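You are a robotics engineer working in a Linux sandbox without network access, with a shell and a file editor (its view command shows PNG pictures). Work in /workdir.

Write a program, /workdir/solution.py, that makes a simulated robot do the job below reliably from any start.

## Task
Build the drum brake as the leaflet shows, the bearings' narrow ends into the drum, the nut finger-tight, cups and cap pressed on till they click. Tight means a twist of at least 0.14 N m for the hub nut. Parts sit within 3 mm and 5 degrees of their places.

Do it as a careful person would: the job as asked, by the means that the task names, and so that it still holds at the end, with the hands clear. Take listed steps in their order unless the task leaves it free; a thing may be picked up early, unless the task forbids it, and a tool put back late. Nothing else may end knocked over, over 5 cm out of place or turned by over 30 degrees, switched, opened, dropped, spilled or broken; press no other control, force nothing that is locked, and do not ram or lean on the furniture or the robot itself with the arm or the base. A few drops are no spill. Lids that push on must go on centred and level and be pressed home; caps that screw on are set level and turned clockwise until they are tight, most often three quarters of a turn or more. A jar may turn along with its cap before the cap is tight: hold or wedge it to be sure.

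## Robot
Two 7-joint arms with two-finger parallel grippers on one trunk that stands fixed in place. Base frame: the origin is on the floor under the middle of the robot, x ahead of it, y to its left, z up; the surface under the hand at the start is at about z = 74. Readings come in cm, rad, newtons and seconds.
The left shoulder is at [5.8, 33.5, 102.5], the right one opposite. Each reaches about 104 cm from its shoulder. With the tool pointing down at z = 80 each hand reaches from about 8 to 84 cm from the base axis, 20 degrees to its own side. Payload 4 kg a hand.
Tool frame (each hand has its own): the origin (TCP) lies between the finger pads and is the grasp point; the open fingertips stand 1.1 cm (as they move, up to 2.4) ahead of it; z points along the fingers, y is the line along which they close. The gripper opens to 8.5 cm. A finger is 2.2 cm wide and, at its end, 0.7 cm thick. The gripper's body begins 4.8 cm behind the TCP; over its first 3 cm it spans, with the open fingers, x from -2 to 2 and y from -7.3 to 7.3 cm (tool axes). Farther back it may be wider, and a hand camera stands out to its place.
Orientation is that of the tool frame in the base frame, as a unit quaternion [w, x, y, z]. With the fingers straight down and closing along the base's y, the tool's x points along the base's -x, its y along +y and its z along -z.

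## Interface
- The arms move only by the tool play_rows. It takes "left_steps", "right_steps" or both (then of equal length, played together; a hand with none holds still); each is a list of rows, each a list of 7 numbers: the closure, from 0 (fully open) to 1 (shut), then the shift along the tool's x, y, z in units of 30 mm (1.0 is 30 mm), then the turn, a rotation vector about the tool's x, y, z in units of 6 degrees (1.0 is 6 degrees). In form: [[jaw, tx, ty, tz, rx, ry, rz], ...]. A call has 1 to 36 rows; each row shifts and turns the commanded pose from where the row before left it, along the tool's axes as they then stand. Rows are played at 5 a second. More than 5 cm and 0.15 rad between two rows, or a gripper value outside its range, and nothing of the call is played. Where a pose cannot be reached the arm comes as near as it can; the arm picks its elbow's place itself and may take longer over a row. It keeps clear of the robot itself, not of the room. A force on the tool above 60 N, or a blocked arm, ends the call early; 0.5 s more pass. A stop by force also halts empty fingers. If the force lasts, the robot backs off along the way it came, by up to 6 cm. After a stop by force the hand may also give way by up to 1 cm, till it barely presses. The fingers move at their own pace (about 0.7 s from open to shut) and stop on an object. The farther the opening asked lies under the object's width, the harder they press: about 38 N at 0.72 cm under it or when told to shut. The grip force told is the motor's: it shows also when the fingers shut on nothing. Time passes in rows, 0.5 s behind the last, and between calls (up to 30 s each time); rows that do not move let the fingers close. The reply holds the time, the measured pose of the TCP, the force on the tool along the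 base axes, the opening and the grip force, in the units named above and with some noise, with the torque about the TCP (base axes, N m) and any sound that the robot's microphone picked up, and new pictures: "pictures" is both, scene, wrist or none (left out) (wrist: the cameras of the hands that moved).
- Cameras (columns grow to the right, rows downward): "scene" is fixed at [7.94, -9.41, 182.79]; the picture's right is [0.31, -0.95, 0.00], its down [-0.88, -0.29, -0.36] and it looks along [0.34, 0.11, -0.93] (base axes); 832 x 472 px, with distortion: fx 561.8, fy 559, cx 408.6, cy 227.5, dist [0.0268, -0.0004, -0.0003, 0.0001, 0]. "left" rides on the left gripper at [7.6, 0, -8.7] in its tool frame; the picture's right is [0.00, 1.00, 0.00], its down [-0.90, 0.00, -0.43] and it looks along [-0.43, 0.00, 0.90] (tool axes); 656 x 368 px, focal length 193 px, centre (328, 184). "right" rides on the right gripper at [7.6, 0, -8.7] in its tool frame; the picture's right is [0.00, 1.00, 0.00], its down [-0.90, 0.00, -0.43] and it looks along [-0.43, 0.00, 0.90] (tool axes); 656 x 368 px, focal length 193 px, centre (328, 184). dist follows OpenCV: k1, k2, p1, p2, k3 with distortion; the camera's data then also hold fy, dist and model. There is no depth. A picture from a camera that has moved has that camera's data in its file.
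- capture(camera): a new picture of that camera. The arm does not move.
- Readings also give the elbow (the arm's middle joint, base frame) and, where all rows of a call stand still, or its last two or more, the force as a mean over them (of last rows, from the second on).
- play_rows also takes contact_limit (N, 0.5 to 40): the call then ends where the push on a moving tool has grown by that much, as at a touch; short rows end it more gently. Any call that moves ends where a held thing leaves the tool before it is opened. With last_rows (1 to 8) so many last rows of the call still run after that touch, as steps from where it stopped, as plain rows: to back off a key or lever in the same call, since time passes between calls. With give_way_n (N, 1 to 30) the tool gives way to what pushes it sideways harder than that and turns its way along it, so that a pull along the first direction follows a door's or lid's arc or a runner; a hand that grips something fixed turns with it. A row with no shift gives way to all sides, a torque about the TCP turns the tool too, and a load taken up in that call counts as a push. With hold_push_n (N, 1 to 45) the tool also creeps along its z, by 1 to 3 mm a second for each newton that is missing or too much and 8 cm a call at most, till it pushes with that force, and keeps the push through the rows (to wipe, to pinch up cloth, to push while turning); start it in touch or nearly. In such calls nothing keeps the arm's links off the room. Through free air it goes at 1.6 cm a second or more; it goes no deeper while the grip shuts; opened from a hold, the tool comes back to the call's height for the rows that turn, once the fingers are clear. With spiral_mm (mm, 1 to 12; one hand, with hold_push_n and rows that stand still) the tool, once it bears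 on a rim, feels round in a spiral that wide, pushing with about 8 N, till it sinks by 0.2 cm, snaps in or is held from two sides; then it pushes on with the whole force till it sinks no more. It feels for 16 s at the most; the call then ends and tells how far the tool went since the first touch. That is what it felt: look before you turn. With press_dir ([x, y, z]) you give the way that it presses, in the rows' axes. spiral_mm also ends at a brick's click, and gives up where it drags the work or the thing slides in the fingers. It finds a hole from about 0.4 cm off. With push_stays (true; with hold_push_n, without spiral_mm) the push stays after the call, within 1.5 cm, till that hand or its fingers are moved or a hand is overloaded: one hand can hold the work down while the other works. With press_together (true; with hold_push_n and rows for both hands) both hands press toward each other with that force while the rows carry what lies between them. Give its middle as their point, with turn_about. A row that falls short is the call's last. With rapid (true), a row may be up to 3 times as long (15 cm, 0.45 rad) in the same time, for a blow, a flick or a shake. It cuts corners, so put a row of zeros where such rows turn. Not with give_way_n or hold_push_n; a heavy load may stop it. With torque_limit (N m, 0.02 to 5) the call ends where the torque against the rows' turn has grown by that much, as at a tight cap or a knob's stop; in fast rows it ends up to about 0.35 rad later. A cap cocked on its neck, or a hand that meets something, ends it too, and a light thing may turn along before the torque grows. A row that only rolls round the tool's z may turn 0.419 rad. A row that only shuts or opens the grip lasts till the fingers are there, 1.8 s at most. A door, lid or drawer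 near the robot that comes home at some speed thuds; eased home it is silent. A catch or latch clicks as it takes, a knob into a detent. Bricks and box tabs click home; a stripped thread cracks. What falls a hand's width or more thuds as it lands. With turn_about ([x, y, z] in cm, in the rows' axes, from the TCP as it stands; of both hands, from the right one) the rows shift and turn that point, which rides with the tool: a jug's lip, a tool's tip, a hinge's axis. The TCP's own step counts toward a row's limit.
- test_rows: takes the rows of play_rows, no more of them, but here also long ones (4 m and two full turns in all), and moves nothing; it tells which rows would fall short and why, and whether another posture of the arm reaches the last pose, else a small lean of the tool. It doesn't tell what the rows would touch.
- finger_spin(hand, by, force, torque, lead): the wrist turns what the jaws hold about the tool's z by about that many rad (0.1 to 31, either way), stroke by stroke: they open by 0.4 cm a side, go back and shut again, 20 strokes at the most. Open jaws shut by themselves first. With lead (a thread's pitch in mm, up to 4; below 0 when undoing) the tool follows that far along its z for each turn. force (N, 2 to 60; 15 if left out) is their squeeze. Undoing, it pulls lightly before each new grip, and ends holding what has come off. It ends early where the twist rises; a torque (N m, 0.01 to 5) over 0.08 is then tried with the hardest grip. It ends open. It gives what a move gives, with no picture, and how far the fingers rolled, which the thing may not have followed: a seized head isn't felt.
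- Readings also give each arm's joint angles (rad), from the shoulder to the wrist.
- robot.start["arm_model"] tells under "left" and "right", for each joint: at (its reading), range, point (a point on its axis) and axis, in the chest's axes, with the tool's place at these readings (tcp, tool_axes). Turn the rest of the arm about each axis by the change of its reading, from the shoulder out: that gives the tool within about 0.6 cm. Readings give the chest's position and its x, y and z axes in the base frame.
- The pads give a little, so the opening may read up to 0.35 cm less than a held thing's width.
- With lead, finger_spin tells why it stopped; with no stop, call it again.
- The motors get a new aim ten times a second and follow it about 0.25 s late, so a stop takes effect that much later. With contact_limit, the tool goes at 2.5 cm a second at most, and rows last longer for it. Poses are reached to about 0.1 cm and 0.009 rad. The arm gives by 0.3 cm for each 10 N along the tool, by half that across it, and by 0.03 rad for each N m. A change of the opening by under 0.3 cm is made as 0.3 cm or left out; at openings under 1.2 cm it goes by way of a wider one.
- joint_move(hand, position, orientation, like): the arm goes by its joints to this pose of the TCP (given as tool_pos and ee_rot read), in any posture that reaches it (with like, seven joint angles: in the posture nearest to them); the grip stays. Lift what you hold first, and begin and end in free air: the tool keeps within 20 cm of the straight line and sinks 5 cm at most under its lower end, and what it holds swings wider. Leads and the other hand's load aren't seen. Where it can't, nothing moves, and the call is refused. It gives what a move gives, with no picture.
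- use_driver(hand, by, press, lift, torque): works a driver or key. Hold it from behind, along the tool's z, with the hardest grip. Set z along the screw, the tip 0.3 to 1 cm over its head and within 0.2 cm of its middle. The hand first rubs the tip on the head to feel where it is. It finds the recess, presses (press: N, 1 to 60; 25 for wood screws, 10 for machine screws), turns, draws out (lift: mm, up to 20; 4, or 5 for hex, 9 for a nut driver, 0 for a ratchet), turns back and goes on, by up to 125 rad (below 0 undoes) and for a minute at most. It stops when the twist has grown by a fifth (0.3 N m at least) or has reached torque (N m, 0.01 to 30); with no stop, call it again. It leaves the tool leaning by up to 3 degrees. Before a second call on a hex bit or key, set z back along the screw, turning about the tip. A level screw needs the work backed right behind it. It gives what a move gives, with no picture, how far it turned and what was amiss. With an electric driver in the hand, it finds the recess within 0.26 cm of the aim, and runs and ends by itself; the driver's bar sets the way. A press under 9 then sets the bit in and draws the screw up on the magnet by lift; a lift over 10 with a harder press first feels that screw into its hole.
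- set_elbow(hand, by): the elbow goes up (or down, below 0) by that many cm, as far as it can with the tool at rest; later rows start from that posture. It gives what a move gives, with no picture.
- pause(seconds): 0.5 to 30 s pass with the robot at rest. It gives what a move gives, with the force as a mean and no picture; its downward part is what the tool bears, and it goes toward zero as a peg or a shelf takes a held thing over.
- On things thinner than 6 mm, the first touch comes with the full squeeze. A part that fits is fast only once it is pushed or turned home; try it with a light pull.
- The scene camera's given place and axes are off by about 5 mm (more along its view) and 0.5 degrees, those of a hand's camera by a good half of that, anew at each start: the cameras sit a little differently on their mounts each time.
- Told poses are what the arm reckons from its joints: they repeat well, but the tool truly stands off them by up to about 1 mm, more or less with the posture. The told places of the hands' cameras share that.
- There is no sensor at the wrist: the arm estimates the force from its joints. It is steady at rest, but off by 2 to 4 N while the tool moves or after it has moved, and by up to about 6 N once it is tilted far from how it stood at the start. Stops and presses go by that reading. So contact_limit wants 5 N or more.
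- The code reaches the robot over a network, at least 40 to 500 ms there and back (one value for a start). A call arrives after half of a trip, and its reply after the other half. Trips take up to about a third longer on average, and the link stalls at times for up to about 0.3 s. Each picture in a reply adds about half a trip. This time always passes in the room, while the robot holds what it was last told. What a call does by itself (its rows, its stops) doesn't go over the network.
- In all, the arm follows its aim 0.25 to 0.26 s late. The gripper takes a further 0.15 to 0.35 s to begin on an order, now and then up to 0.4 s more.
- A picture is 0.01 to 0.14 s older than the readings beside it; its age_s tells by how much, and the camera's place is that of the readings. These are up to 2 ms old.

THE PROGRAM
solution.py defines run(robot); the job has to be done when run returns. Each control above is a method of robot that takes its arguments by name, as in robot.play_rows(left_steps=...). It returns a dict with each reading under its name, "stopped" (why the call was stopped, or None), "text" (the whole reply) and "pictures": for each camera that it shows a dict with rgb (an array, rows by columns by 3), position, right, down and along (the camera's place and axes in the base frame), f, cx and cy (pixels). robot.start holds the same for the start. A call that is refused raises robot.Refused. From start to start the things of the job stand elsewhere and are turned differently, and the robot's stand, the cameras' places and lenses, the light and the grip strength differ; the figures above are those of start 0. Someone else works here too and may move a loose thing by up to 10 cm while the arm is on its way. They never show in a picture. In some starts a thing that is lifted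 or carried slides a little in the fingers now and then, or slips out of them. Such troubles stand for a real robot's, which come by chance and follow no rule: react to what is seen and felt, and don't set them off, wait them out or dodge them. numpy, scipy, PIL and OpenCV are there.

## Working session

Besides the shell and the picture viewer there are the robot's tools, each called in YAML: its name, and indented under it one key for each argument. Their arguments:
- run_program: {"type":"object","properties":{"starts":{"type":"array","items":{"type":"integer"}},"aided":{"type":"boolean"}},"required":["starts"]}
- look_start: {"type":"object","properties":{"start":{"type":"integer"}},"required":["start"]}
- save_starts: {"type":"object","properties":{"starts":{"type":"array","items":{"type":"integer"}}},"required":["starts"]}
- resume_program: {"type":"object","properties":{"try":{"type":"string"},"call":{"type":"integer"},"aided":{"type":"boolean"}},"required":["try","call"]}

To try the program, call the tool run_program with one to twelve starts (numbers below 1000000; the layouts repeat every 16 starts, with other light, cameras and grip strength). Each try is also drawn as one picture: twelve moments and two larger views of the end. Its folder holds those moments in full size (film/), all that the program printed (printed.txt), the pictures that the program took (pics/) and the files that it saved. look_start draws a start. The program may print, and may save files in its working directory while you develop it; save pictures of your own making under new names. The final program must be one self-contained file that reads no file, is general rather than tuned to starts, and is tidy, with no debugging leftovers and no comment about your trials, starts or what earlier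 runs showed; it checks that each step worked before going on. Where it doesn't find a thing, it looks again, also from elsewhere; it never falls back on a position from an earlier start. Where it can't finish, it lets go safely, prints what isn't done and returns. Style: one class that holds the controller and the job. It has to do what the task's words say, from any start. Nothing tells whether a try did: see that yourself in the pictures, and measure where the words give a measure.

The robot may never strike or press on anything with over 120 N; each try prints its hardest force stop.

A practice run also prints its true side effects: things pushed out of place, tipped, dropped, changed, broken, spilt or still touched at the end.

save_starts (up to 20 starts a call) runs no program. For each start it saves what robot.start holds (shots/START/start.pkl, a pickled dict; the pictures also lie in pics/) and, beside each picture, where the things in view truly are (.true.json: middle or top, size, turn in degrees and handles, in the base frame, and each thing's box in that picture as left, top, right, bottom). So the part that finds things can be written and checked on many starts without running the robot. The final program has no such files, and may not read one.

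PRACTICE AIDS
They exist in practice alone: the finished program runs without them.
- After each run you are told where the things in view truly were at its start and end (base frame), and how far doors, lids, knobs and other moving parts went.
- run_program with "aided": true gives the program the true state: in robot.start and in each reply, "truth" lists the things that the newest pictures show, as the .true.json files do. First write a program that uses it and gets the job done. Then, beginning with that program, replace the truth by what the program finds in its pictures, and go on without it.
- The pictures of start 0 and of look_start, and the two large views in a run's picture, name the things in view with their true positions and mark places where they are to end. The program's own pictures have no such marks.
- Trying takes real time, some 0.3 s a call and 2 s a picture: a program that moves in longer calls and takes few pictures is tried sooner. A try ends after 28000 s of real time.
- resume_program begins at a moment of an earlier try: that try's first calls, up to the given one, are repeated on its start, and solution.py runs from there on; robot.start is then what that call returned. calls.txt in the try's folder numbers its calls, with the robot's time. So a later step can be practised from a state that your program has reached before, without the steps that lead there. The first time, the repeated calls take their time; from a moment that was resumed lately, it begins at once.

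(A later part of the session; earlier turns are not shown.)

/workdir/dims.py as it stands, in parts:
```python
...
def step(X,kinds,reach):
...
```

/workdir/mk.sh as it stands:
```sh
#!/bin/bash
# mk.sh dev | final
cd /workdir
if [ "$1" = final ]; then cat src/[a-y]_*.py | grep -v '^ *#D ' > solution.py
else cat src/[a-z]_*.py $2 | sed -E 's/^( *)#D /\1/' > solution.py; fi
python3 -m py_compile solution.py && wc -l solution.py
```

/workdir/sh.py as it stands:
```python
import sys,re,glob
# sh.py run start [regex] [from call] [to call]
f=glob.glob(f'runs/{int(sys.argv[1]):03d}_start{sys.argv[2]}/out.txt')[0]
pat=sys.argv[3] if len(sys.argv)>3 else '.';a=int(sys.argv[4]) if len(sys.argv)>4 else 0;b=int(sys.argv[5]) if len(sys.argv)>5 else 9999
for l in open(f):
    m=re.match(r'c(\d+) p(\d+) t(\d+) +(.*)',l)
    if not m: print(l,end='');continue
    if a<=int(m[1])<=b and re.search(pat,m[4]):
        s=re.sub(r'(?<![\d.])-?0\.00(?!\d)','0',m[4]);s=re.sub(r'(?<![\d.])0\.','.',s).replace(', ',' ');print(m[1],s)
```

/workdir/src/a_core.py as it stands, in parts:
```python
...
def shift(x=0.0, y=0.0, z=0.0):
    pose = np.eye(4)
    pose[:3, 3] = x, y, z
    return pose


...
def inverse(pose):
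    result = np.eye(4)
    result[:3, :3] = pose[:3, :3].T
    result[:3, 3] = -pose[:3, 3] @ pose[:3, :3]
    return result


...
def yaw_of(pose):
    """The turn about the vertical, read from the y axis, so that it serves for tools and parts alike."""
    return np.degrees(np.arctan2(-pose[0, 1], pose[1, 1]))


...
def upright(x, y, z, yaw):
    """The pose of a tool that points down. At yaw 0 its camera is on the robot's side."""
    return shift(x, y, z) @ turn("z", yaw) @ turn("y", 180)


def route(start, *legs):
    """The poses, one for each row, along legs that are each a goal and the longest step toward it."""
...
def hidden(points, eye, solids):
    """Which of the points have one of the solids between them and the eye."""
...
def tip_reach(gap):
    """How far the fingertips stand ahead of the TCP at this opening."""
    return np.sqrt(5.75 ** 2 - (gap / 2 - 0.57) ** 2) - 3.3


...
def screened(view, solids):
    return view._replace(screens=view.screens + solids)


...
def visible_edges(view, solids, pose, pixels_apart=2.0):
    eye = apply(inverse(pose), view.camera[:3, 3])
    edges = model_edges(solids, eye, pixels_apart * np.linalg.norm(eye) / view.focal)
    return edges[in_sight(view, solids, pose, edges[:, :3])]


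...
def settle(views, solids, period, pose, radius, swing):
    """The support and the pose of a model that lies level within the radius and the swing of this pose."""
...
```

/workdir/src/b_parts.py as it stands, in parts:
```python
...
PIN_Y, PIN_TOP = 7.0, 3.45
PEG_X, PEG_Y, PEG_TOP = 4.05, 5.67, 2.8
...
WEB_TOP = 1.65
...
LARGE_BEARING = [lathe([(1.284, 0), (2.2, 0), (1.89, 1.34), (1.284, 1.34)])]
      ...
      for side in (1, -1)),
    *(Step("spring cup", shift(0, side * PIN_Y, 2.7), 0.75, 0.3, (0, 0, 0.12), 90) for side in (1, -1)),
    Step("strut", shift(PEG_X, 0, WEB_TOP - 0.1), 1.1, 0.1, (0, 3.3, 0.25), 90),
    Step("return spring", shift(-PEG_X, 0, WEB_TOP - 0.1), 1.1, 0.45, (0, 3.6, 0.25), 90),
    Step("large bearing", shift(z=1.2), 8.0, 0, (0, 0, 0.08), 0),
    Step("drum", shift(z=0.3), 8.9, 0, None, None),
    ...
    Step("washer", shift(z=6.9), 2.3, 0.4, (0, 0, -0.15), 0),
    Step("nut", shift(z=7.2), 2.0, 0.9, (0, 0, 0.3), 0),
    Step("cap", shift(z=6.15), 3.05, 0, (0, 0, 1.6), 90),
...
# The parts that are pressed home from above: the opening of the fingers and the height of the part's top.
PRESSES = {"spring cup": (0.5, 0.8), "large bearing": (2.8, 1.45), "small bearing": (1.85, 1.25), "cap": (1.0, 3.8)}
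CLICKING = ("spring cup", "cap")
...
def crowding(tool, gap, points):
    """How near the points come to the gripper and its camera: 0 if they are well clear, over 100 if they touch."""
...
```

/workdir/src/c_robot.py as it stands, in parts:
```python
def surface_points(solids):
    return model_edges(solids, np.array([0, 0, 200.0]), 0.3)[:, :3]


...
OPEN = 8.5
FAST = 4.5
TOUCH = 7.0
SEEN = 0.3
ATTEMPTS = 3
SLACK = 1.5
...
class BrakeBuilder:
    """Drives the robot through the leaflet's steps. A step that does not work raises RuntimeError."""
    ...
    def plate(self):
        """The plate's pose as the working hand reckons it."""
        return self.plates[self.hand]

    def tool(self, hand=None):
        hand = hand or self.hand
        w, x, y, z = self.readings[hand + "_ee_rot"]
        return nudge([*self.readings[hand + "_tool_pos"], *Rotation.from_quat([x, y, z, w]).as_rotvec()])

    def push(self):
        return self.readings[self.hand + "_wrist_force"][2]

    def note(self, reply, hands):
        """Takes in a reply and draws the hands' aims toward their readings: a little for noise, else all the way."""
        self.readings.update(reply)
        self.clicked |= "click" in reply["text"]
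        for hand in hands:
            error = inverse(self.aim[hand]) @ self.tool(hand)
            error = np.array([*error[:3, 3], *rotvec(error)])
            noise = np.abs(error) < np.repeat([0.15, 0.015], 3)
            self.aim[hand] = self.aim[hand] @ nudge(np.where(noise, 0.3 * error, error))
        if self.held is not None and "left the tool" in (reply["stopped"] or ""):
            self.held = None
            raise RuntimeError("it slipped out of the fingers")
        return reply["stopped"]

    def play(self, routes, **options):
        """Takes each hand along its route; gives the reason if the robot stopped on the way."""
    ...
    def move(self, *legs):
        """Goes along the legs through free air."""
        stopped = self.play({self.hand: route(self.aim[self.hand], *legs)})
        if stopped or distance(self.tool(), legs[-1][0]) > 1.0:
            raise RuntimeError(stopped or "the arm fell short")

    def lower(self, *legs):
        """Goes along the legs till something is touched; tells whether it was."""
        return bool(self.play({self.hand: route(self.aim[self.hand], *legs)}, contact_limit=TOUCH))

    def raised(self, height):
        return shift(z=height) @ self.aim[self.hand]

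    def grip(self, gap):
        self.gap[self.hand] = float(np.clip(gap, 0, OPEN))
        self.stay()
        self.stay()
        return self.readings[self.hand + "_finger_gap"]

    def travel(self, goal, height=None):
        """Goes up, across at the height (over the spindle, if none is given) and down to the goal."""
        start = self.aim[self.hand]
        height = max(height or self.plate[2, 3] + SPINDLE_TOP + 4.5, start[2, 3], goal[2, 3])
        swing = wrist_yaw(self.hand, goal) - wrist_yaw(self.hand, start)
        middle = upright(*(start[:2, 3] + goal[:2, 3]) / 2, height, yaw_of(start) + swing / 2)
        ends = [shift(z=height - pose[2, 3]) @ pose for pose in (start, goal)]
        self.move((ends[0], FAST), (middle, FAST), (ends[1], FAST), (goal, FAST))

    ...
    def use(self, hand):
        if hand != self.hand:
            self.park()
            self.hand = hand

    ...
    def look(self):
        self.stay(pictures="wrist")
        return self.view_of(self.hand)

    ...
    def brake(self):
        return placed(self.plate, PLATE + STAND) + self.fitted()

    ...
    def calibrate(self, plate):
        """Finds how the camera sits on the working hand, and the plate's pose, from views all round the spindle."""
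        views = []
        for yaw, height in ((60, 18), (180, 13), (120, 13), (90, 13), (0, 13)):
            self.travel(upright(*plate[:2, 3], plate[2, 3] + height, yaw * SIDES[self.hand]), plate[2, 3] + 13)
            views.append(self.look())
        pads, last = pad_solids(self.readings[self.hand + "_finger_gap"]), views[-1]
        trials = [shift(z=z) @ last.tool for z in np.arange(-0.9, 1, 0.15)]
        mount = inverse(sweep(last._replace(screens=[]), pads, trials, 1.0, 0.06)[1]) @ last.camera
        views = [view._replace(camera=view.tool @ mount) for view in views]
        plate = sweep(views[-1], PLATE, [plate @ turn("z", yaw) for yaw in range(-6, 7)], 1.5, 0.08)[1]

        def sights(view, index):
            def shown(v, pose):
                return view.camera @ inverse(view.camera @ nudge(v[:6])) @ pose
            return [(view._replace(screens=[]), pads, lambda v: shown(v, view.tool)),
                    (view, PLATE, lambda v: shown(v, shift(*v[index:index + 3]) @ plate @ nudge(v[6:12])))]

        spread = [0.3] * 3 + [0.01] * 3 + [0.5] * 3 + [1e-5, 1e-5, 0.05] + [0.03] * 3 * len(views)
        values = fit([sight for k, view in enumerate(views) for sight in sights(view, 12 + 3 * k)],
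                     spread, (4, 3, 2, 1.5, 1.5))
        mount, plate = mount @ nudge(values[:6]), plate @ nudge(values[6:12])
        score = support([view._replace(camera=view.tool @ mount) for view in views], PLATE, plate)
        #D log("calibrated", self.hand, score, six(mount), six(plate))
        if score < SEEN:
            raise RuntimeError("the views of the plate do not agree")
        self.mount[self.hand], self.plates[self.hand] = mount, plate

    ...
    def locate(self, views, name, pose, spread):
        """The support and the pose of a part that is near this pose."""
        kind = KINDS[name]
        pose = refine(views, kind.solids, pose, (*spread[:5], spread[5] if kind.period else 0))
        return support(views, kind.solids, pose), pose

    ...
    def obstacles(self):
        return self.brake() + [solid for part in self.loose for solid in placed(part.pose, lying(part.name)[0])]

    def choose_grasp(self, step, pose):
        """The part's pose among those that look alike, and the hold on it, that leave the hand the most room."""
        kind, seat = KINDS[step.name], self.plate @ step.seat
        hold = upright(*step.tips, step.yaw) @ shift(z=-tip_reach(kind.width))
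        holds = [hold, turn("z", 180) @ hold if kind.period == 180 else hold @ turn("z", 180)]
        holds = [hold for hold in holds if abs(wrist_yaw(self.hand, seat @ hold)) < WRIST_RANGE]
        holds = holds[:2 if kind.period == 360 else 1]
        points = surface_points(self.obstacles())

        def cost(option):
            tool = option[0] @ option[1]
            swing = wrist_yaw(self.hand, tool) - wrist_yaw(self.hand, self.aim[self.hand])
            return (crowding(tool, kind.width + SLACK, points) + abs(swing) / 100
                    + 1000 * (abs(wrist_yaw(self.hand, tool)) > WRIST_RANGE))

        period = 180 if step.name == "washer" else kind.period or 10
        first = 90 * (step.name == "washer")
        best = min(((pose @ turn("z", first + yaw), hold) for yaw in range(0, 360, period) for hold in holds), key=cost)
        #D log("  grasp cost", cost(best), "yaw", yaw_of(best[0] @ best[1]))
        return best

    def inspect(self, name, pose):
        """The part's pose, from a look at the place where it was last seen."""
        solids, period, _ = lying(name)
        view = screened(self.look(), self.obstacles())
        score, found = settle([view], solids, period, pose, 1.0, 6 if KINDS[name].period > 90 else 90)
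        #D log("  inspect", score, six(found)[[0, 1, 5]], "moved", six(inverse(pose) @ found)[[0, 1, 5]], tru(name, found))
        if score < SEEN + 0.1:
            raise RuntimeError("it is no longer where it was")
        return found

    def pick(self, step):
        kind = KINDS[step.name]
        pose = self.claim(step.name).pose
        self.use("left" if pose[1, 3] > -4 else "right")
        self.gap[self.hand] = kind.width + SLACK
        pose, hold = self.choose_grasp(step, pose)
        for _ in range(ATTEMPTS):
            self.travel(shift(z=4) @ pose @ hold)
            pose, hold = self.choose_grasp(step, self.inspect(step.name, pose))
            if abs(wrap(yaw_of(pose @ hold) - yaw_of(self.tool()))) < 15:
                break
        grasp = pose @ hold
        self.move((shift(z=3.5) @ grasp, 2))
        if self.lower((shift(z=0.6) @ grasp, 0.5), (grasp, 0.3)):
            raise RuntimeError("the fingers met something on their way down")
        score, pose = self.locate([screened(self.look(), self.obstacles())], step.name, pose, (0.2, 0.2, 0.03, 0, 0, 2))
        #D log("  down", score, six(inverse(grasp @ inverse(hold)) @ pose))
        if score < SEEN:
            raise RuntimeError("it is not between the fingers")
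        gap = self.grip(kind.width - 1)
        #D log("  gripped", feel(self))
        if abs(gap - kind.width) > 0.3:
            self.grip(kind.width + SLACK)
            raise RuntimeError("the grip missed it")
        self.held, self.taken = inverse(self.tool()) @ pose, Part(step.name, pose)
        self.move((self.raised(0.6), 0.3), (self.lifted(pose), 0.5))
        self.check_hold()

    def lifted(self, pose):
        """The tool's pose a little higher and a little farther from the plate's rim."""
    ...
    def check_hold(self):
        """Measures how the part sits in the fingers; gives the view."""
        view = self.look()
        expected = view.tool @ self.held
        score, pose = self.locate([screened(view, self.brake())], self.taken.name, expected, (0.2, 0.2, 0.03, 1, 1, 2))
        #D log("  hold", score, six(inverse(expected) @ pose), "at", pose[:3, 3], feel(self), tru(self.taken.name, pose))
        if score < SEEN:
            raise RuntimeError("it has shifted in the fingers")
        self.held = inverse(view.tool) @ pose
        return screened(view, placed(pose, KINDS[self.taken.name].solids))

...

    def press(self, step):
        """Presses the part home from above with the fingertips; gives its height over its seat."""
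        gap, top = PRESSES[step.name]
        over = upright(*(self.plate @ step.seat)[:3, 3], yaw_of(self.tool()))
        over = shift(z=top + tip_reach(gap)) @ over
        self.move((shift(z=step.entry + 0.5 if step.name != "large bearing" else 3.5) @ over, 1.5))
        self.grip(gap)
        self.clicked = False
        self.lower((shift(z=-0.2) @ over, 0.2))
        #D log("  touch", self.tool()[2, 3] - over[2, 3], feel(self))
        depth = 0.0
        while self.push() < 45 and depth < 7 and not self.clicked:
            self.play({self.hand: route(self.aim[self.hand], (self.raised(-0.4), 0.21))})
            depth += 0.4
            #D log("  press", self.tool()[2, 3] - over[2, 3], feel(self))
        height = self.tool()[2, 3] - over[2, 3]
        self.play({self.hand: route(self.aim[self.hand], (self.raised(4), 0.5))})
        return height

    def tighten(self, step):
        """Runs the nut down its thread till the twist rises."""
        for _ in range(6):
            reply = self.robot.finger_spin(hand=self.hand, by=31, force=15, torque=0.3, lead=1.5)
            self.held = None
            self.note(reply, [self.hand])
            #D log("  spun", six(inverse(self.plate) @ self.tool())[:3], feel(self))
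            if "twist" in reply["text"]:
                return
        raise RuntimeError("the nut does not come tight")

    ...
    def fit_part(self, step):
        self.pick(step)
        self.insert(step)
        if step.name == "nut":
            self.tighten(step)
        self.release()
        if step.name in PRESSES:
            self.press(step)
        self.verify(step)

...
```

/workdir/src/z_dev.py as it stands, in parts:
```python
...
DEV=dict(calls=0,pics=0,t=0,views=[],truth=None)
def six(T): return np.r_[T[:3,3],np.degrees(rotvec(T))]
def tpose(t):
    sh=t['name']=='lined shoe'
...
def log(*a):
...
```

View /workdir/v/a.png

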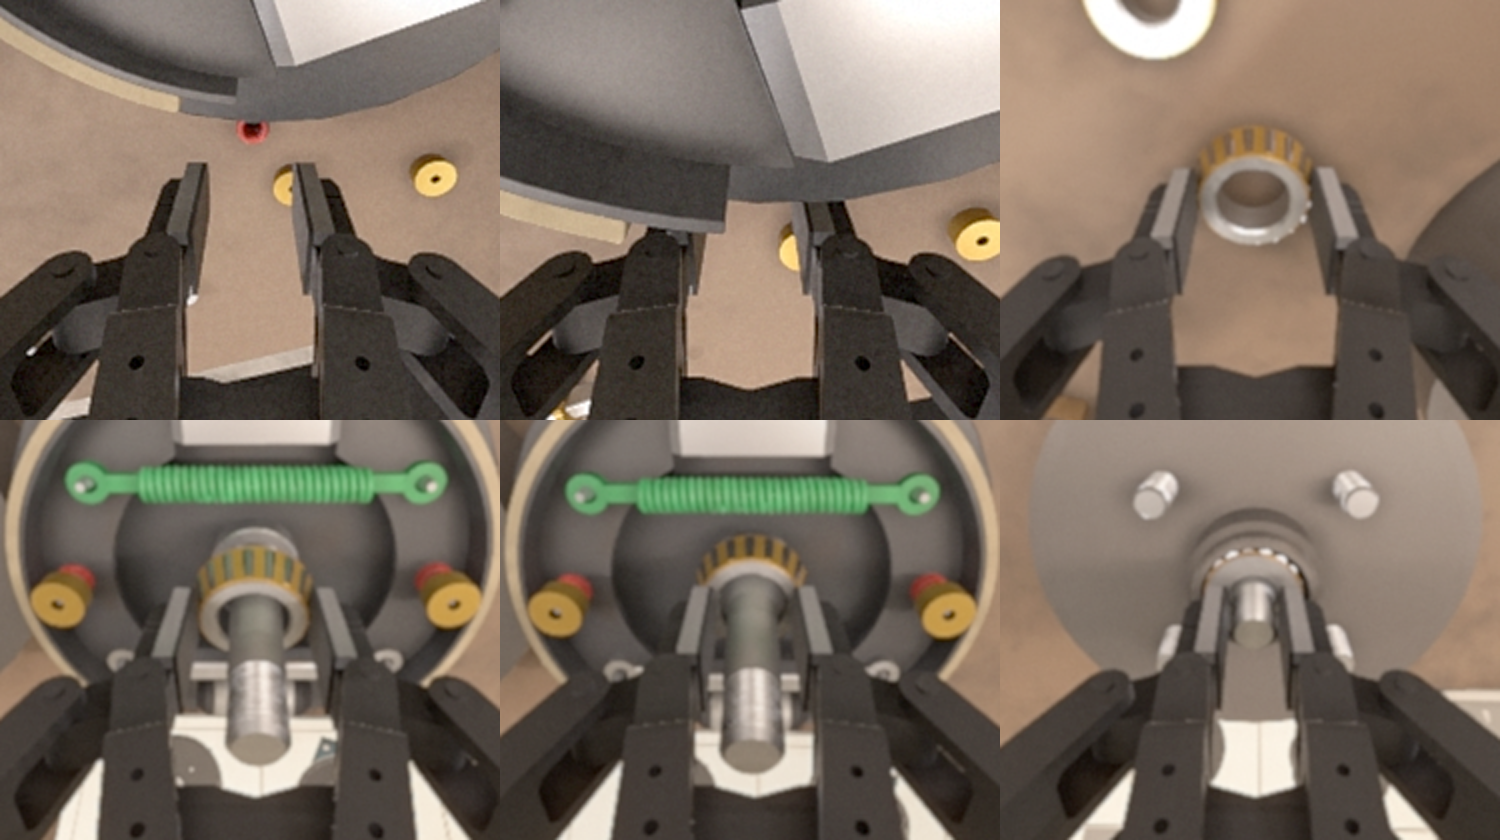

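```bash
cd /workdir && cat > ex6.py <<'E'

def build(s):
    s.hand='left';s.use('right');s.calibrate(shift(54,3,79));s.plates['left']=s.plate
    s.travel(upright(40,-22,95,0));s.look()
    P=tpose([t for t in DEV['truth'] if t['name']=='large bearing'][0]);P[2,3]=s.plate[2,3]-5;yaw=0
    for rep in range(3):
      for tips,ask in((.08,3.5),(-.08,3.5),(.08,4.25),(-.08,4.25)):
        yaw-=7;s.gap['right']=5.6
        G=lambda:upright(*P[:2,3],P[2,3]+tips+tip_reach(4.5),yaw)
        s.move((shift(z=3)@G(),3));P=settle([s.look()],LARGE_BEARING,0,P,8,0)[1]
        s.move((shift(z=3)@G(),3),(G(),.6));f0=s.push();g=[s.grip(ask)];f=s.push()-f0;gf=s.readings['right_grip_force'];z=s.tool()[2,3]-G()[2,3]
        s.play({'right':route(s.aim['right'],(shift(z=1)@G(),.3))});g.append(s.readings['right_finger_gap'])
        for k in range(2): s.play({'right':route(s.aim['right'],(shift(0,0,3)@G(),2.1),(shift(z=1)@G(),.08))});g.append(s.readings['right_finger_gap'])
        s.look();t=[t for t in DEV['truth'] if t['name']=='large bearing'][0]
        log('LB',tips,ask,'Fz',f,'dz',z,'gf',gf,s.readings['right_grip_force'],g,'slid',t['foot_top_z'][0]-75)
        s.play({'right':route(s.aim['right'],(shift(z=.2+75-t['foot_top_z'][0])@G(),.3))});s.grip(5.6)
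BrakeBuilder.build=build
E
./mk.sh dev ex6.py
```

```text
1160 solution.py
```

run_program:
  starts: [1,7]
  aided: true

```text
start 1: the program ran to its end; ended at 85 s after 38 calls; force stops 0; side effects: none; picture: runs/015_start1/film.png
truly, at the start (base frame, cm): wheel cylinder middle [30.6, -11.4, 75.8], turned -92.0 degrees; lined shoe middle [50.7, 18.7, 75.5], turned 121.0 degrees; hold-down spring middle [40.1, 17.2, 74.5], turned -85.0 degrees; lined shoe middle [67.6, 31.9, 75.5], turned 78.0 degrees; hold-down spring middle [42.6, 7.7, 74.5], turned -122.0 degrees; adjuster strut middle [33.5, 20.4, 74.8], turned -83.0 degrees; return spring middle [47.3, 35.6, 74.6], turned -90.0 degrees; large bearing middle [33.8, -21.2, 74.7], turned -98.0 degrees; hub drum middle [49.9, -17.3, 77.3], turned -98.0 degrees; small bearing middle [35.1, -29.4, 74.6], turned -86.0 degrees; thrust washer middle [50.2, -36.0, 75.3], turned -89.0 degrees; spring cup middle [39.0, 7.0, 74.4], turned -86.0 degrees; spring cup middle [37.3, 0.9, 74.4], turned -123.0 degrees; hub nut middle [45.0, -35.0, 74.6], turned -125.0 degrees; grease cap middle [60.7, -40.5, 75.9], turned -61.0 degrees; washer rest middle [50.2, -36.0, 74.6], turned -89.0 degrees
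truly, at the end (base frame, cm): wheel cylinder middle [30.6, -11.4, 75.8], turned -92.0 degrees; lined shoe middle [50.7, 18.7, 75.5], turned 121.0 degrees; hold-down spring middle [40.1, 17.2, 74.5], turned -85.0 degrees; lined shoe middle [67.6, 31.9, 75.5], turned 78.0 degrees; hold-down spring middle [42.6, 7.7, 74.5], turned -122.0 degrees; adjuster strut middle [33.5, 20.4, 74.8], turned -83.0 degrees; return spring middle [47.3, 35.6, 74.6], turned -90.0 degrees; large bearing middle [33.9, -21.3, 74.7], turned -95.0 degrees; hub drum middle [49.9, -17.3, 77.3], turned -98.0 degrees; small bearing middle [35.1, -29.4, 74.6], turned -86.0 degrees; thrust washer middle [50.2, -36.0, 75.3], turned -89.0 degrees; spring cup middle [39.0, 7.0, 74.4], turned -86.0 degrees; spring cup middle [37.3, 0.9, 74.4], turned -123.0 degrees; hub nut middle [45.0, -35.0, 74.6], turned -125.0 degrees; grease cap middle [60.7, -40.5, 75.9], turned -61.0 degrees; washer rest middle [50.2, -36.0, 74.6], turned -89.0 degrees
last):
  File "solution.py", line 1141, in run
    try: BrakeBuilder(robot).build()
         ~~~~~~~~~~~~~~~~~~~~~~~~~^^
  File "solution.py", line 1153, in build
    s.move((shift(z=3)@G(),3));P=settle([s.look()],LARGE_BEARING,0,P,8,0)[1]
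    ~~~~~~^^^^^^^^^^^^^^^^^^^^
  File "solution.py", line 700, in move
    raise RuntimeError(stopped or "the arm fell short")
RuntimeError: the arm fell short

start 7: the program ran to its end; ended at 322 s after 157 calls; force stops 0; side effects: none; picture: runs/015_start7/film.png
truly, at the start (base frame, cm): wheel cylinder middle [32.5, -12.6, 75.8], turned -122.0 degrees; lined shoe middle [56.8, 17.1, 75.5], turned 87.0 degrees; hold-down spring middle [33.6, 15.5, 74.5], turned -120.0 degrees; lined shoe middle [51.4, 28.1, 75.5], turned 80.0 degrees; hold-down spring middle [29.9, 9.7, 74.5], turned -107.0 degrees; adjuster strut middle [33.2, 31.7, 74.8], turned -63.0 degrees; return spring middle [40.6, 28.1, 74.6], turned -90.0 degrees; large bearing middle [35.1, -22.2, 74.7], turned -73.0 degrees; hub drum middle [51.5, -21.3, 77.3], turned -101.0 degrees; small bearing middle [34.1, -30.0, 74.6], turned -88.0 degrees; thrust washer middle [42.2, -39.3, 75.3], turned -113.0 degrees; spring cup middle [47.8, -7.4, 74.4], turned -106.0 degrees; spring cup middle [38.4, 0.5, 74.4], turned -127.0 degrees; hub nut middle [33.4, -39.9, 74.6], turned -85.0 degrees; grease cap middle [55.5, -39.3, 75.9], turned -85.0 degrees; washer rest middle [42.2, -39.3, 74.6], turned -113.0 degrees
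truly, at the end (base frame, cm): wheel cylinder middle [32.5, -12.6, 75.8], turned -122.0 degrees; lined shoe middle [56.8, 17.1, 75.5], turned 87.0 degrees; hold-down spring middle [33.6, 15.5, 74.5], turned -120.0 degrees; lined shoe middle [51.4, 28.1, 75.5], turned 80.0 degrees; hold-down spring middle [29.9, 9.7, 74.5], turned -107.0 degrees; adjuster strut middle [33.2, 31.7, 74.8], turned -63.0 degrees; return spring middle [40.6, 28.1, 74.6], turned -90.0 degrees; large bearing middle [35.1, -22.1, 74.7], turned -69.0 degrees; hub drum middle [51.5, -21.3, 77.3], turned -101.0 degrees; small bearing middle [34.1, -30.0, 74.6], turned -88.0 degrees; thrust washer middle [42.2, -39.3, 75.3], turned -113.0 degrees; spring cup middle [47.8, -7.4, 74.4], turned -106.0 degrees; spring cup middle [38.4, 0.5, 74.4], turned -127.0 degrees; hub nut middle [33.4, -39.9, 74.6], turned -85.0 degrees; grease cap middle [55.5, -39.3, 75.9], turned -85.0 degrees; washer rest middle [42.2, -39.3, 74.6], turned -113.0 degrees
```

```bash
cd /workdir; for s in 1 7; do python3 sh.py 15 $s 'LB|Error' | sort -k3,4 -s; echo; done
```

```text
    try: BrakeBuilder(robot).build()
         ~~~~~~~~~~~~~~~~~~~~~~~~~^^
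    s.move((shift(z=3)@G(),3));P=settle([s.look()],LARGE_BEARING,0,P,8,0)[1]
    ~~~~~~^^^^^^^^^^^^^^^^^^^^

34 LB -.08 3.50 Fz 1.60 dz .03 gf 28.70 11.00 [4.51 4.51 3.48 3.19] slid -1.00
22 LB .08 3.50 Fz .20 dz .01 gf 27.00 27.30 [4.49 4.49 4.49 4.49] slid -.20
RuntimeError: the arm fell short
  File "solution.py", line 1141, in run
  File "solution.py", line 1153, in build
  File "solution.py", line 700, in move
    raise RuntimeError(stopped or "the arm fell short")

34 LB -.08 3.50 Fz 1.10 dz .04 gf 30.60 30.30 [4.53 4.53 4.53 4.53] slid -.20
82 LB -.08 3.50 Fz .90 dz .02 gf 30.40 30.00 [4.53 4.53 4.53 4.53] slid -.10
130 LB -.08 3.50 Fz 2.00 dz .01 gf 30.20 30.30 [4.53 4.53 4.53 4.53] slid -.10
58 LB -.08 4.25 Fz 0 dz .03 gf 19.80 19.60 [4.40 4.40 4.40 4.40] slid -.20
106 LB -.08 4.25 Fz 2.60 dz .04 gf 19.00 33.20 [4.45 4.35 4.35 4.35] slid -.30
154 LB -.08 4.25 Fz 4.20 dz .11 gf 32.90 32.80 [4.35 4.35 4.35 4.35] slid -.30
22 LB .08 3.50 Fz -.30 dz .05 gf 27.80 27.70 [4.45 4.45 4.45 4.45] slid -.20
70 LB .08 3.50 Fz 1.70 dz 0 gf 27.30 27.40 [4.45 4.45 4.45 4.45] slid -.10
118 LB .08 3.50 Fz 1.40 dz -.01 gf 29.80 29.50 [4.45 4.45 4.45 4.45] slid -.10
46 LB .08 4.25 Fz .10 dz -.01 gf 19.30 18.80 [4.45 4.45 4.45 4.45] slid 0
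94 LB .08 4.25 Fz 0 dz 0 gf 19.30 19.50 [4.47 4.47 4.47 4.45] slid -.20
142 LB .08 4.25 Fz -1.20 dz -.03 gf 19.10 19.00 [4.47 4.47 4.47 4.47] slid -.10
```

```bash
cd /workdir && cat > ex6.py <<'E'

def build(s):
    s.hand='left';s.use('right');s.calibrate(shift(54,3,79));s.plates['left']=s.plate
    yaw=0
    for rep in range(5):
      for tips,ask in((.08,3.5),(-.05,3.5),(.08,4.1),(-.05,4.1)):
        s.gap['right']=6;s.play({'right':route(s.aim['right'],(s.raised(3),3),(upright(38,-24,86,0),4))});s.look()
        P=tpose([t for t in DEV['truth'] if t['name']=='large bearing'][0]);P[2,3]=s.plate[2,3]-5
        yaw-=3.3
        G=lambda:upright(*P[:2,3],P[2,3]+tips+tip_reach(4.5),yaw)
        s.move((shift(z=3)@G(),3),(G(),.6));f0=s.push();z0=s.tool()[2,3]-G()[2,3];g=[s.grip(ask)];f=s.push()-f0;gf=s.readings['right_grip_force'];z=s.tool()[2,3]-G()[2,3]
        s.play({'right':route(s.aim['right'],(shift(z=1)@G(),.3))});g.append(s.readings['right_finger_gap'])
        s.play({'right':route(s.aim['right'],(shift(0,0,3)@G(),2.1),(shift(z=1)@G(),.2))});g.append(s.readings['right_finger_gap'])
        log('LB',tips,ask,'Fz',f,'dz',z0,z,'gf',gf,s.readings['right_grip_force'],g)
        s.play({'right':route(s.aim['right'],(shift(z=.3+2*(4.5-g[-1]))@G(),.3))});s.grip(6)
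BrakeBuilder.build=build
E
./mk.sh dev ex6.py
```

```text
1159 solution.py
```

run_program:
  starts: [2,3]
  aided: true

```text
start 2: the program ran to its end; ended at 396 s after 211 calls; force stops 0; side effects: none; picture: runs/016_start2/film.png
truly, at the start (base frame, cm): wheel cylinder middle [30.8, -12.2, 75.8], turned -83.0 degrees; lined shoe middle [60.2, 15.6, 75.5], turned 85.0 degrees; hold-down spring middle [44.0, 11.4, 74.5], turned -55.0 degrees; lined shoe middle [52.8, 28.4, 75.5], turned 59.0 degrees; hold-down spring middle [34.1, 9.3, 74.5], turned -123.0 degrees; adjuster strut middle [31.3, 26.4, 74.8], turned -99.0 degrees; return spring middle [39.2, 29.7, 74.6], turned -78.0 degrees; large bearing middle [38.4, -21.5, 74.7], turned -60.0 degrees; hub drum middle [54.3, -17.0, 77.3], turned -96.0 degrees; small bearing middle [31.4, -19.2, 74.6], turned -95.0 degrees; thrust washer middle [39.9, -41.5, 75.3], turned -65.0 degrees; spring cup middle [41.1, 2.9, 74.4], turned -120.0 degrees; spring cup middle [40.5, 8.8, 74.4], turned -83.0 degrees; hub nut middle [38.9, -31.7, 74.6], turned -112.0 degrees; grease cap middle [64.6, -40.9, 75.9], turned -112.0 degrees
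truly, at the end (base frame, cm): wheel cylinder middle [30.8, -12.2, 75.8], turned -83.0 degrees; lined shoe middle [60.2, 15.6, 75.5], turned 85.0 degrees; hold-down spring middle [44.0, 11.4, 74.5], turned -55.0 degrees; lined shoe middle [52.8, 28.4, 75.5], turned 59.0 degrees; hold-down spring middle [34.1, 9.3, 74.5], turned -123.0 degrees; adjuster strut middle [31.3, 26.4, 74.8], turned -99.0 degrees; return spring middle [39.2, 29.7, 74.6], turned -78.0 degrees; large bearing middle [38.4, -22.0, 74.7], turned -111.0 degrees; hub drum middle [54.3, -17.0, 77.3], turned -96.0 degrees; small bearing middle [31.4, -19.2, 74.6], turned -95.0 degrees; thrust washer middle [39.9, -41.5, 75.3], turned -65.0 degrees; spring cup middle [41.1, 2.9, 74.4], turned -120.0 degrees; spring cup middle [40.5, 8.8, 74.4], turned -83.0 degrees; hub nut middle [38.9, -31.7, 74.6], turned -112.0 degrees; grease cap middle [64.6, -40.9, 75.9], turned -112.0 degrees; washer rest middle [39.9, -41.5, 74.6], turned -65.0 degrees

start 3: the program ran to its end; ended at 346 s after 211 calls; force stops 0; side effects: none; picture: runs/016_start3/film.png
truly, at the start (base frame, cm): wheel cylinder middle [41.4, -19.8, 75.8], turned -58.0 degrees; lined shoe middle [64.8, 21.0, 75.5], turned 83.0 degrees; hold-down spring middle [36.1, 2.7, 74.5], turned -81.0 degrees; lined shoe middle [52.6, 33.4, 75.5], turned 106.0 degrees; hold-down spring middle [31.9, -5.6, 74.5], turned -88.0 degrees; adjuster strut middle [35.0, 24.7, 74.8], turned -84.0 degrees; return spring middle [39.6, 16.0, 74.6], turned -97.0 degrees; large bearing middle [41.3, -28.5, 74.7], turned -103.0 degrees; hub drum middle [62.2, -20.5, 77.3], turned -85.0 degrees; small bearing middle [34.2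, -26.5, 74.6], turned -90.0 degrees; thrust washer middle [50.7, -35.0, 75.3], turned -66.0 degrees; spring cup middle [39.3, -13.6, 74.4], turned -93.0 degrees; spring cup middle [43.9, -7.3, 74.4], turned -66.0 degrees; hub nut middle [37.2, -34.5, 74.6], turned -117.0 degrees; grease cap middle [67.8, -37.4, 75.9], turned -83.0 degrees; washer rest middle [50.7, -35.0, 74.6], turned -66.0 degrees
truly, at the end (base frame, cm): wheel cylinder middle [41.4, -19.8, 75.8], turned -58.0 degrees; lined shoe middle [64.8, 21.0, 75.5], turned 83.0 degrees; hold-down spring middle [36.1, 2.7, 74.5], turned -81.0 degrees; lined shoe middle [52.6, 33.4, 75.5], turned 106.0 degrees; hold-down spring middle [31.9, -5.6, 74.5], turned -88.0 degrees; adjuster strut middle [35.0, 24.7, 74.8], turned -84.0 degrees; return spring middle [39.6, 16.0, 74.6], turned -97.0 degrees; large bearing middle [41.8, -28.8, 74.7], turned -171.0 degrees; hub drum middle [62.2, -20.5, 77.3], turned -85.0 degrees; small bearing middle [34.2, -26.5, 74.6], turned -90.0 degrees; thrust washer middle [50.7, -35.0, 75.3], turned -66.0 degrees; spring cup middle [39.3, -13.6, 74.4], turned -93.0 degrees; spring cup middle [43.9, -7.3, 74.4], turned -66.0 degrees; hub nut middle [37.2, -34.5, 74.6], turned -117.0 degrees; grease cap middle [67.8, -37.4, 75.9], turned -83.0 degrees; washer rest middle [50.7, -35.0, 74.6], turned -66.0 degrees
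```

```bash
cd /workdir; for s in 2 3; do python3 sh.py 16 $s 'LB|Error' | sort -k3,4 -s; echo; done
```

```text
28 LB -.05 3.50 Fz 1.00 dz -.01 .08 gf 30.70 30.30 [4.35 4.35 4.35]
68 LB -.05 3.50 Fz 2.30 dz -.06 .12 gf 30.40 30.20 [4.32 4.32 4.32]
108 LB -.05 3.50 Fz 2.50 dz -.03 .11 gf 30.40 30.10 [4.32 4.32 4.32]
148 LB -.05 3.50 Fz 3.10 dz -.04 .07 gf 30.50 31.30 [4.35 4.35 4.35]
188 LB -.05 3.50 Fz 3.00 dz -.09 .10 gf 30.20 30.40 [4.32 4.32 4.32]
48 LB -.05 4.10 Fz 3.90 dz 0 .13 gf 18.30 18.50 [4.32 4.32 4.32]
88 LB -.05 4.10 Fz 1.90 dz .02 .11 gf 18.40 18.40 [4.35 4.35 4.35]
128 LB -.05 4.10 Fz 2.00 dz .01 .11 gf 18.30 18.50 [4.32 4.32 4.32]
168 LB -.05 4.10 Fz 4.30 dz -.02 .07 gf 18.10 18.60 [4.35 4.35 4.35]
208 LB -.05 4.10 Fz 1.90 dz .02 .12 gf 19.40 19.10 [4.32 4.32 4.32]
18 LB .08 3.50 Fz 2.60 dz .01 .14 gf 30.80 18.50 [4.42 4.00 4.00]
58 LB .08 3.50 Fz 3.50 dz -.04 .11 gf 28.20 28.30 [4.29 4.29 4.29]
98 LB .08 3.50 Fz 3.70 dz -.09 .05 gf 30.70 30.10 [4.32 4.32 4.32]
138 LB .08 3.50 Fz 3.30 dz .04 .18 gf 27.50 27.90 [4.29 4.29 4.22]
178 LB .08 3.50 Fz 4.00 dz -.11 .04 gf 30.30 30.30 [4.32 4.32 4.32]
38 LB .08 4.10 Fz 2.30 dz -.05 .11 gf 18.30 18.70 [4.29 4.29 4.29]
78 LB .08 4.10 Fz 3.00 dz -.03 .08 gf 18.10 18.60 [4.29 4.29 4.29]
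118 LB .08 4.10 Fz 2.20 dz -.04 .11 gf 17.90 18.50 [4.29 4.29 4.29]
158 LB .08 4.10 Fz 4.30 dz -.02 .06 gf 17.10 16.90 [4.32 4.32 4.32]
198 LB .08 4.10 Fz 3.30 dz .01 .12 gf 17.90 18.00 [4.29 4.29 4.29]

28 LB -.05 3.50 Fz 2.70 dz .03 .11 gf 28.50 28.60 [4.36 4.36 4.36]
68 LB -.05 3.50 Fz 2.70 dz -.04 .07 gf 35.50 34.90 [4.36 4.36 4.36]
108 LB -.05 3.50 Fz 5.90 dz -.08 .16 gf 34.60 35.10 [4.32 4.32 4.32]
148 LB -.05 3.50 Fz 2.90 dz .05 .14 gf 34.60 35.30 [4.32 4.32 4.32]
188 LB -.05 3.50 Fz 3.30 dz -.01 .09 gf 35.30 35.60 [4.36 4.36 4.36]
48 LB -.05 4.10 Fz 3.20 dz 0 .12 gf 19.10 18.90 [4.36 4.36 4.36]
88 LB -.05 4.10 Fz 2.50 dz -.03 .09 gf 17.40 20.60 [4.40 4.36 4.36]
128 LB -.05 4.10 Fz 2.00 dz -.03 .07 gf 17.10 17.00 [4.36 4.36 4.36]
168 LB -.05 4.10 Fz 1.90 dz 0 .11 gf 21.10 20.80 [4.32 4.32 4.32]
208 LB -.05 4.10 Fz 1.70 dz -.01 .12 gf 20.40 21.40 [4.32 4.32 4.32]
18 LB .08 3.50 Fz 6.80 dz .04 .20 gf 34.70 34.90 [4.24 4.24 4.24]
58 LB .08 3.50 Fz 3.00 dz -.02 .09 gf 35.40 34.90 [4.28 4.28 4.28]
98 LB .08 3.50 Fz 2.80 dz 0 .14 gf 35.70 35.30 [4.28 4.28 4.28]
138 LB .08 3.50 Fz 2.00 dz -.03 .07 gf 35.50 35.00 [4.32 4.28 4.28]
178 LB .08 3.50 Fz 4.10 dz -.04 .05 gf 35.20 34.70 [4.32 4.32 4.32]
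38 LB .08 4.10 Fz 2.80 dz .07 .14 gf 20.30 20.50 [4.28 4.28 4.28]
78 LB .08 4.10 Fz 2.70 dz -.02 .09 gf 20.60 20.10 [4.28 4.28 4.28]
118 LB .08 4.10 Fz 2.20 dz .05 .10 gf 20.90 18.90 [4.32 4.28 4.28]
158 LB .08 4.10 Fz 4.00 dz -.05 .07 gf 19.00 19.20 [4.32 4.32 4.32]
198 LB .08 4.10 Fz 2.20 dz .04 .13 gf 20.50 20.30 [4.28 4.28 4.28]
```

```bash
cd /workdir
python3 - <<'E'
p='src/b_parts.py';s=open(p).read()
s=s.replace('shift(0, side * PIN_Y, 2.7), 0.75, 0.3, (0, 0, 0.12), 90)','shift(0, side * PIN_Y, 2.85), 0.6, 0.15, (0, 0, 0.12), 90)')
s=s.replace('shift(PEG_X, 0, WEB_TOP - 0.1), 1.1, 0.1, (0, 3.3, 0.25)','shift(PEG_X, 0, 1.72), 0.95, 0, (0, 3.3, 0.15)')
s=s.replace('shift(-PEG_X, 0, WEB_TOP - 0.1), 1.1, 0.45, (0, 3.6, 0.25)','shift(-PEG_X, 0, 1.72), 0.95, 0.3, (0, 3.6, 0.15)')
s=s.replace('8.0, 0, (0, 0, 0.08), 0)','8.0, 1.0, (0, 0, 0), 0)').replace('shift(z=7.2), 2.0, 0.9','shift(z=7.25), 1.95, 0.85')
s=s.replace('''{"spring cup": (0.5, 0.8), "large bearing": (2.8, 1.45), "small bearing": (1.85, 1.25), "cap": (1.0, 3.8)}''','''{"spring cup": (0, 0.67), "large bearing": (2.85, 1.39), "small bearing": (1.9, 1.15), "cap": (0, 3.7)}''')
open(p,'w').write(s)
p='src/c_robot.py';s=open(p).read()
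s=s.replace('self.clicked |= "click" in reply["text"]','self.clicked |= "snap" in reply["text"] or "click" in reply["text"]')
s=s.replace('''            return (crowding(tool, kind.width + SLACK, points) + abs(swing) / 100
''','''            blind = hidden(option[0][None, :3, 3], (tool @ self.mount[self.hand])[:3, 3], obstacles)[0]
            return (crowding(tool, kind.width + SLACK, points) + 3 * blind + abs(swing) / 100
''').replace('''        points = surface_points(self.obstacles())
''','''        obstacles = self.obstacles()
        points = surface_points(obstacles)
''')
s=s.replace('''        score, pose = self.locate([screened(self.look(), self.obstacles())], step.name, pose, (0.2, 0.2, 0.03, 0, 0, 2))
''','''        view = screened(self.look(), self.obstacles())
        score, pose = self.locate([view], step.name, pose, (0.2, 0.2, 0.03, 0, 0, 2))
''').replace('''        if score < SEEN:
            raise RuntimeError("it is not between''','''        if score < SEEN and len(visible_edges(view, kind.solids, pose)) > 30:
            raise RuntimeError("it is not between''')
s=s.replace('''        self.check_hold()

    def lifted''','''        if self.readings[self.hand + "_finger_gap"] < kind.width - 0.3:
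            raise RuntimeError("it slid to the fingertips")
        self.check_hold()

    def lifted''')
s=s.replace('''        score, pose = self.locate([screened(view, self.brake())], self.taken.name, expected, (0.2, 0.2, 0.03, 1, 1, 2))
''','''        trials = [self.locate([screened(view, self.brake())], self.taken.name, shift(z=-slide) @ expected,
                              (0.2, 0.1, 0.05, 1, 1 + 5 * slide, 2)) for slide in (0, 0.3, 0.6, 0.9, 1.2)]
        score, pose = max(trials, key=lambda trial: trial[0] + 0.06 * (trial is trials[0]))
''').replace('log("  hold", score,','log("  hold", [t[0] for t in trials],')
s=s.replace('''        self.move((ends[0], FAST), (middle, FAST), (ends[1], FAST), (goal, FAST))''','''        step = FAST if self.held is None else GENTLE
        self.move((ends[0], step), (middle, step), (ends[1], step), (goal, step))''').replace('FAST = 4.5\n','FAST = 4.5\nGENTLE = 2.4\n')
a=s.index('    def press(');b=s.index('    def tighten')
s=s[:a]+'''    def press(self, step):
        """Presses the part from above with the fingertips; tells whether it went home."""
        gap, top = PRESSES[step.name]
        home = shift(z=top + tip_reach(gap)) @ upright(*(self.plate @ step.seat)[:3, 3], yaw_of(self.tool()))
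        clear = shift(z=min(step.entry, 3.6) + 0.8) @ home
        self.move((clear, 1.5))
        self.grip(gap)
        self.clicked = False
        rest = self.force()
        self.lower((shift(z=-0.2) @ home, 0.2))
        for _ in range(25):
            force, height = self.force() - rest, self.tool()[2, 3] - home[2, 3]
            #D log("  press", six(inverse(self.plate @ step.seat) @ self.tool())[:2], height, force, self.readings[self.hand + "_finger_gap"])
            done = self.clicked if step.name in CLICKING else height < 0.12 and force[2] > 25
            if done or force[2] > 48:
                break
            if self.play({self.hand: route(self.aim[self.hand], (shift(*0.03 * force[:2]) @ self.raised(-0.4), 0.3))}):
                break
        for _ in range(2):
            self.play({self.hand: route(self.aim[self.hand], (shift(z=3) @ clear, 0.5))})
        return done

'''+s[b:]
s=s.replace('''    def push(self):
        return self.readings[self.hand + "_wrist_force"][2]''','''    def force(self):
        return np.array(self.readings[self.hand + "_wrist_force"])''')
s=s.replace('''            self.press(step)
''','''            any(self.press(step) for _ in range(ATTEMPTS))
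''')
open(p,'w').write(s)
E
./mk.sh dev
```

```text
1155 solution.py
```

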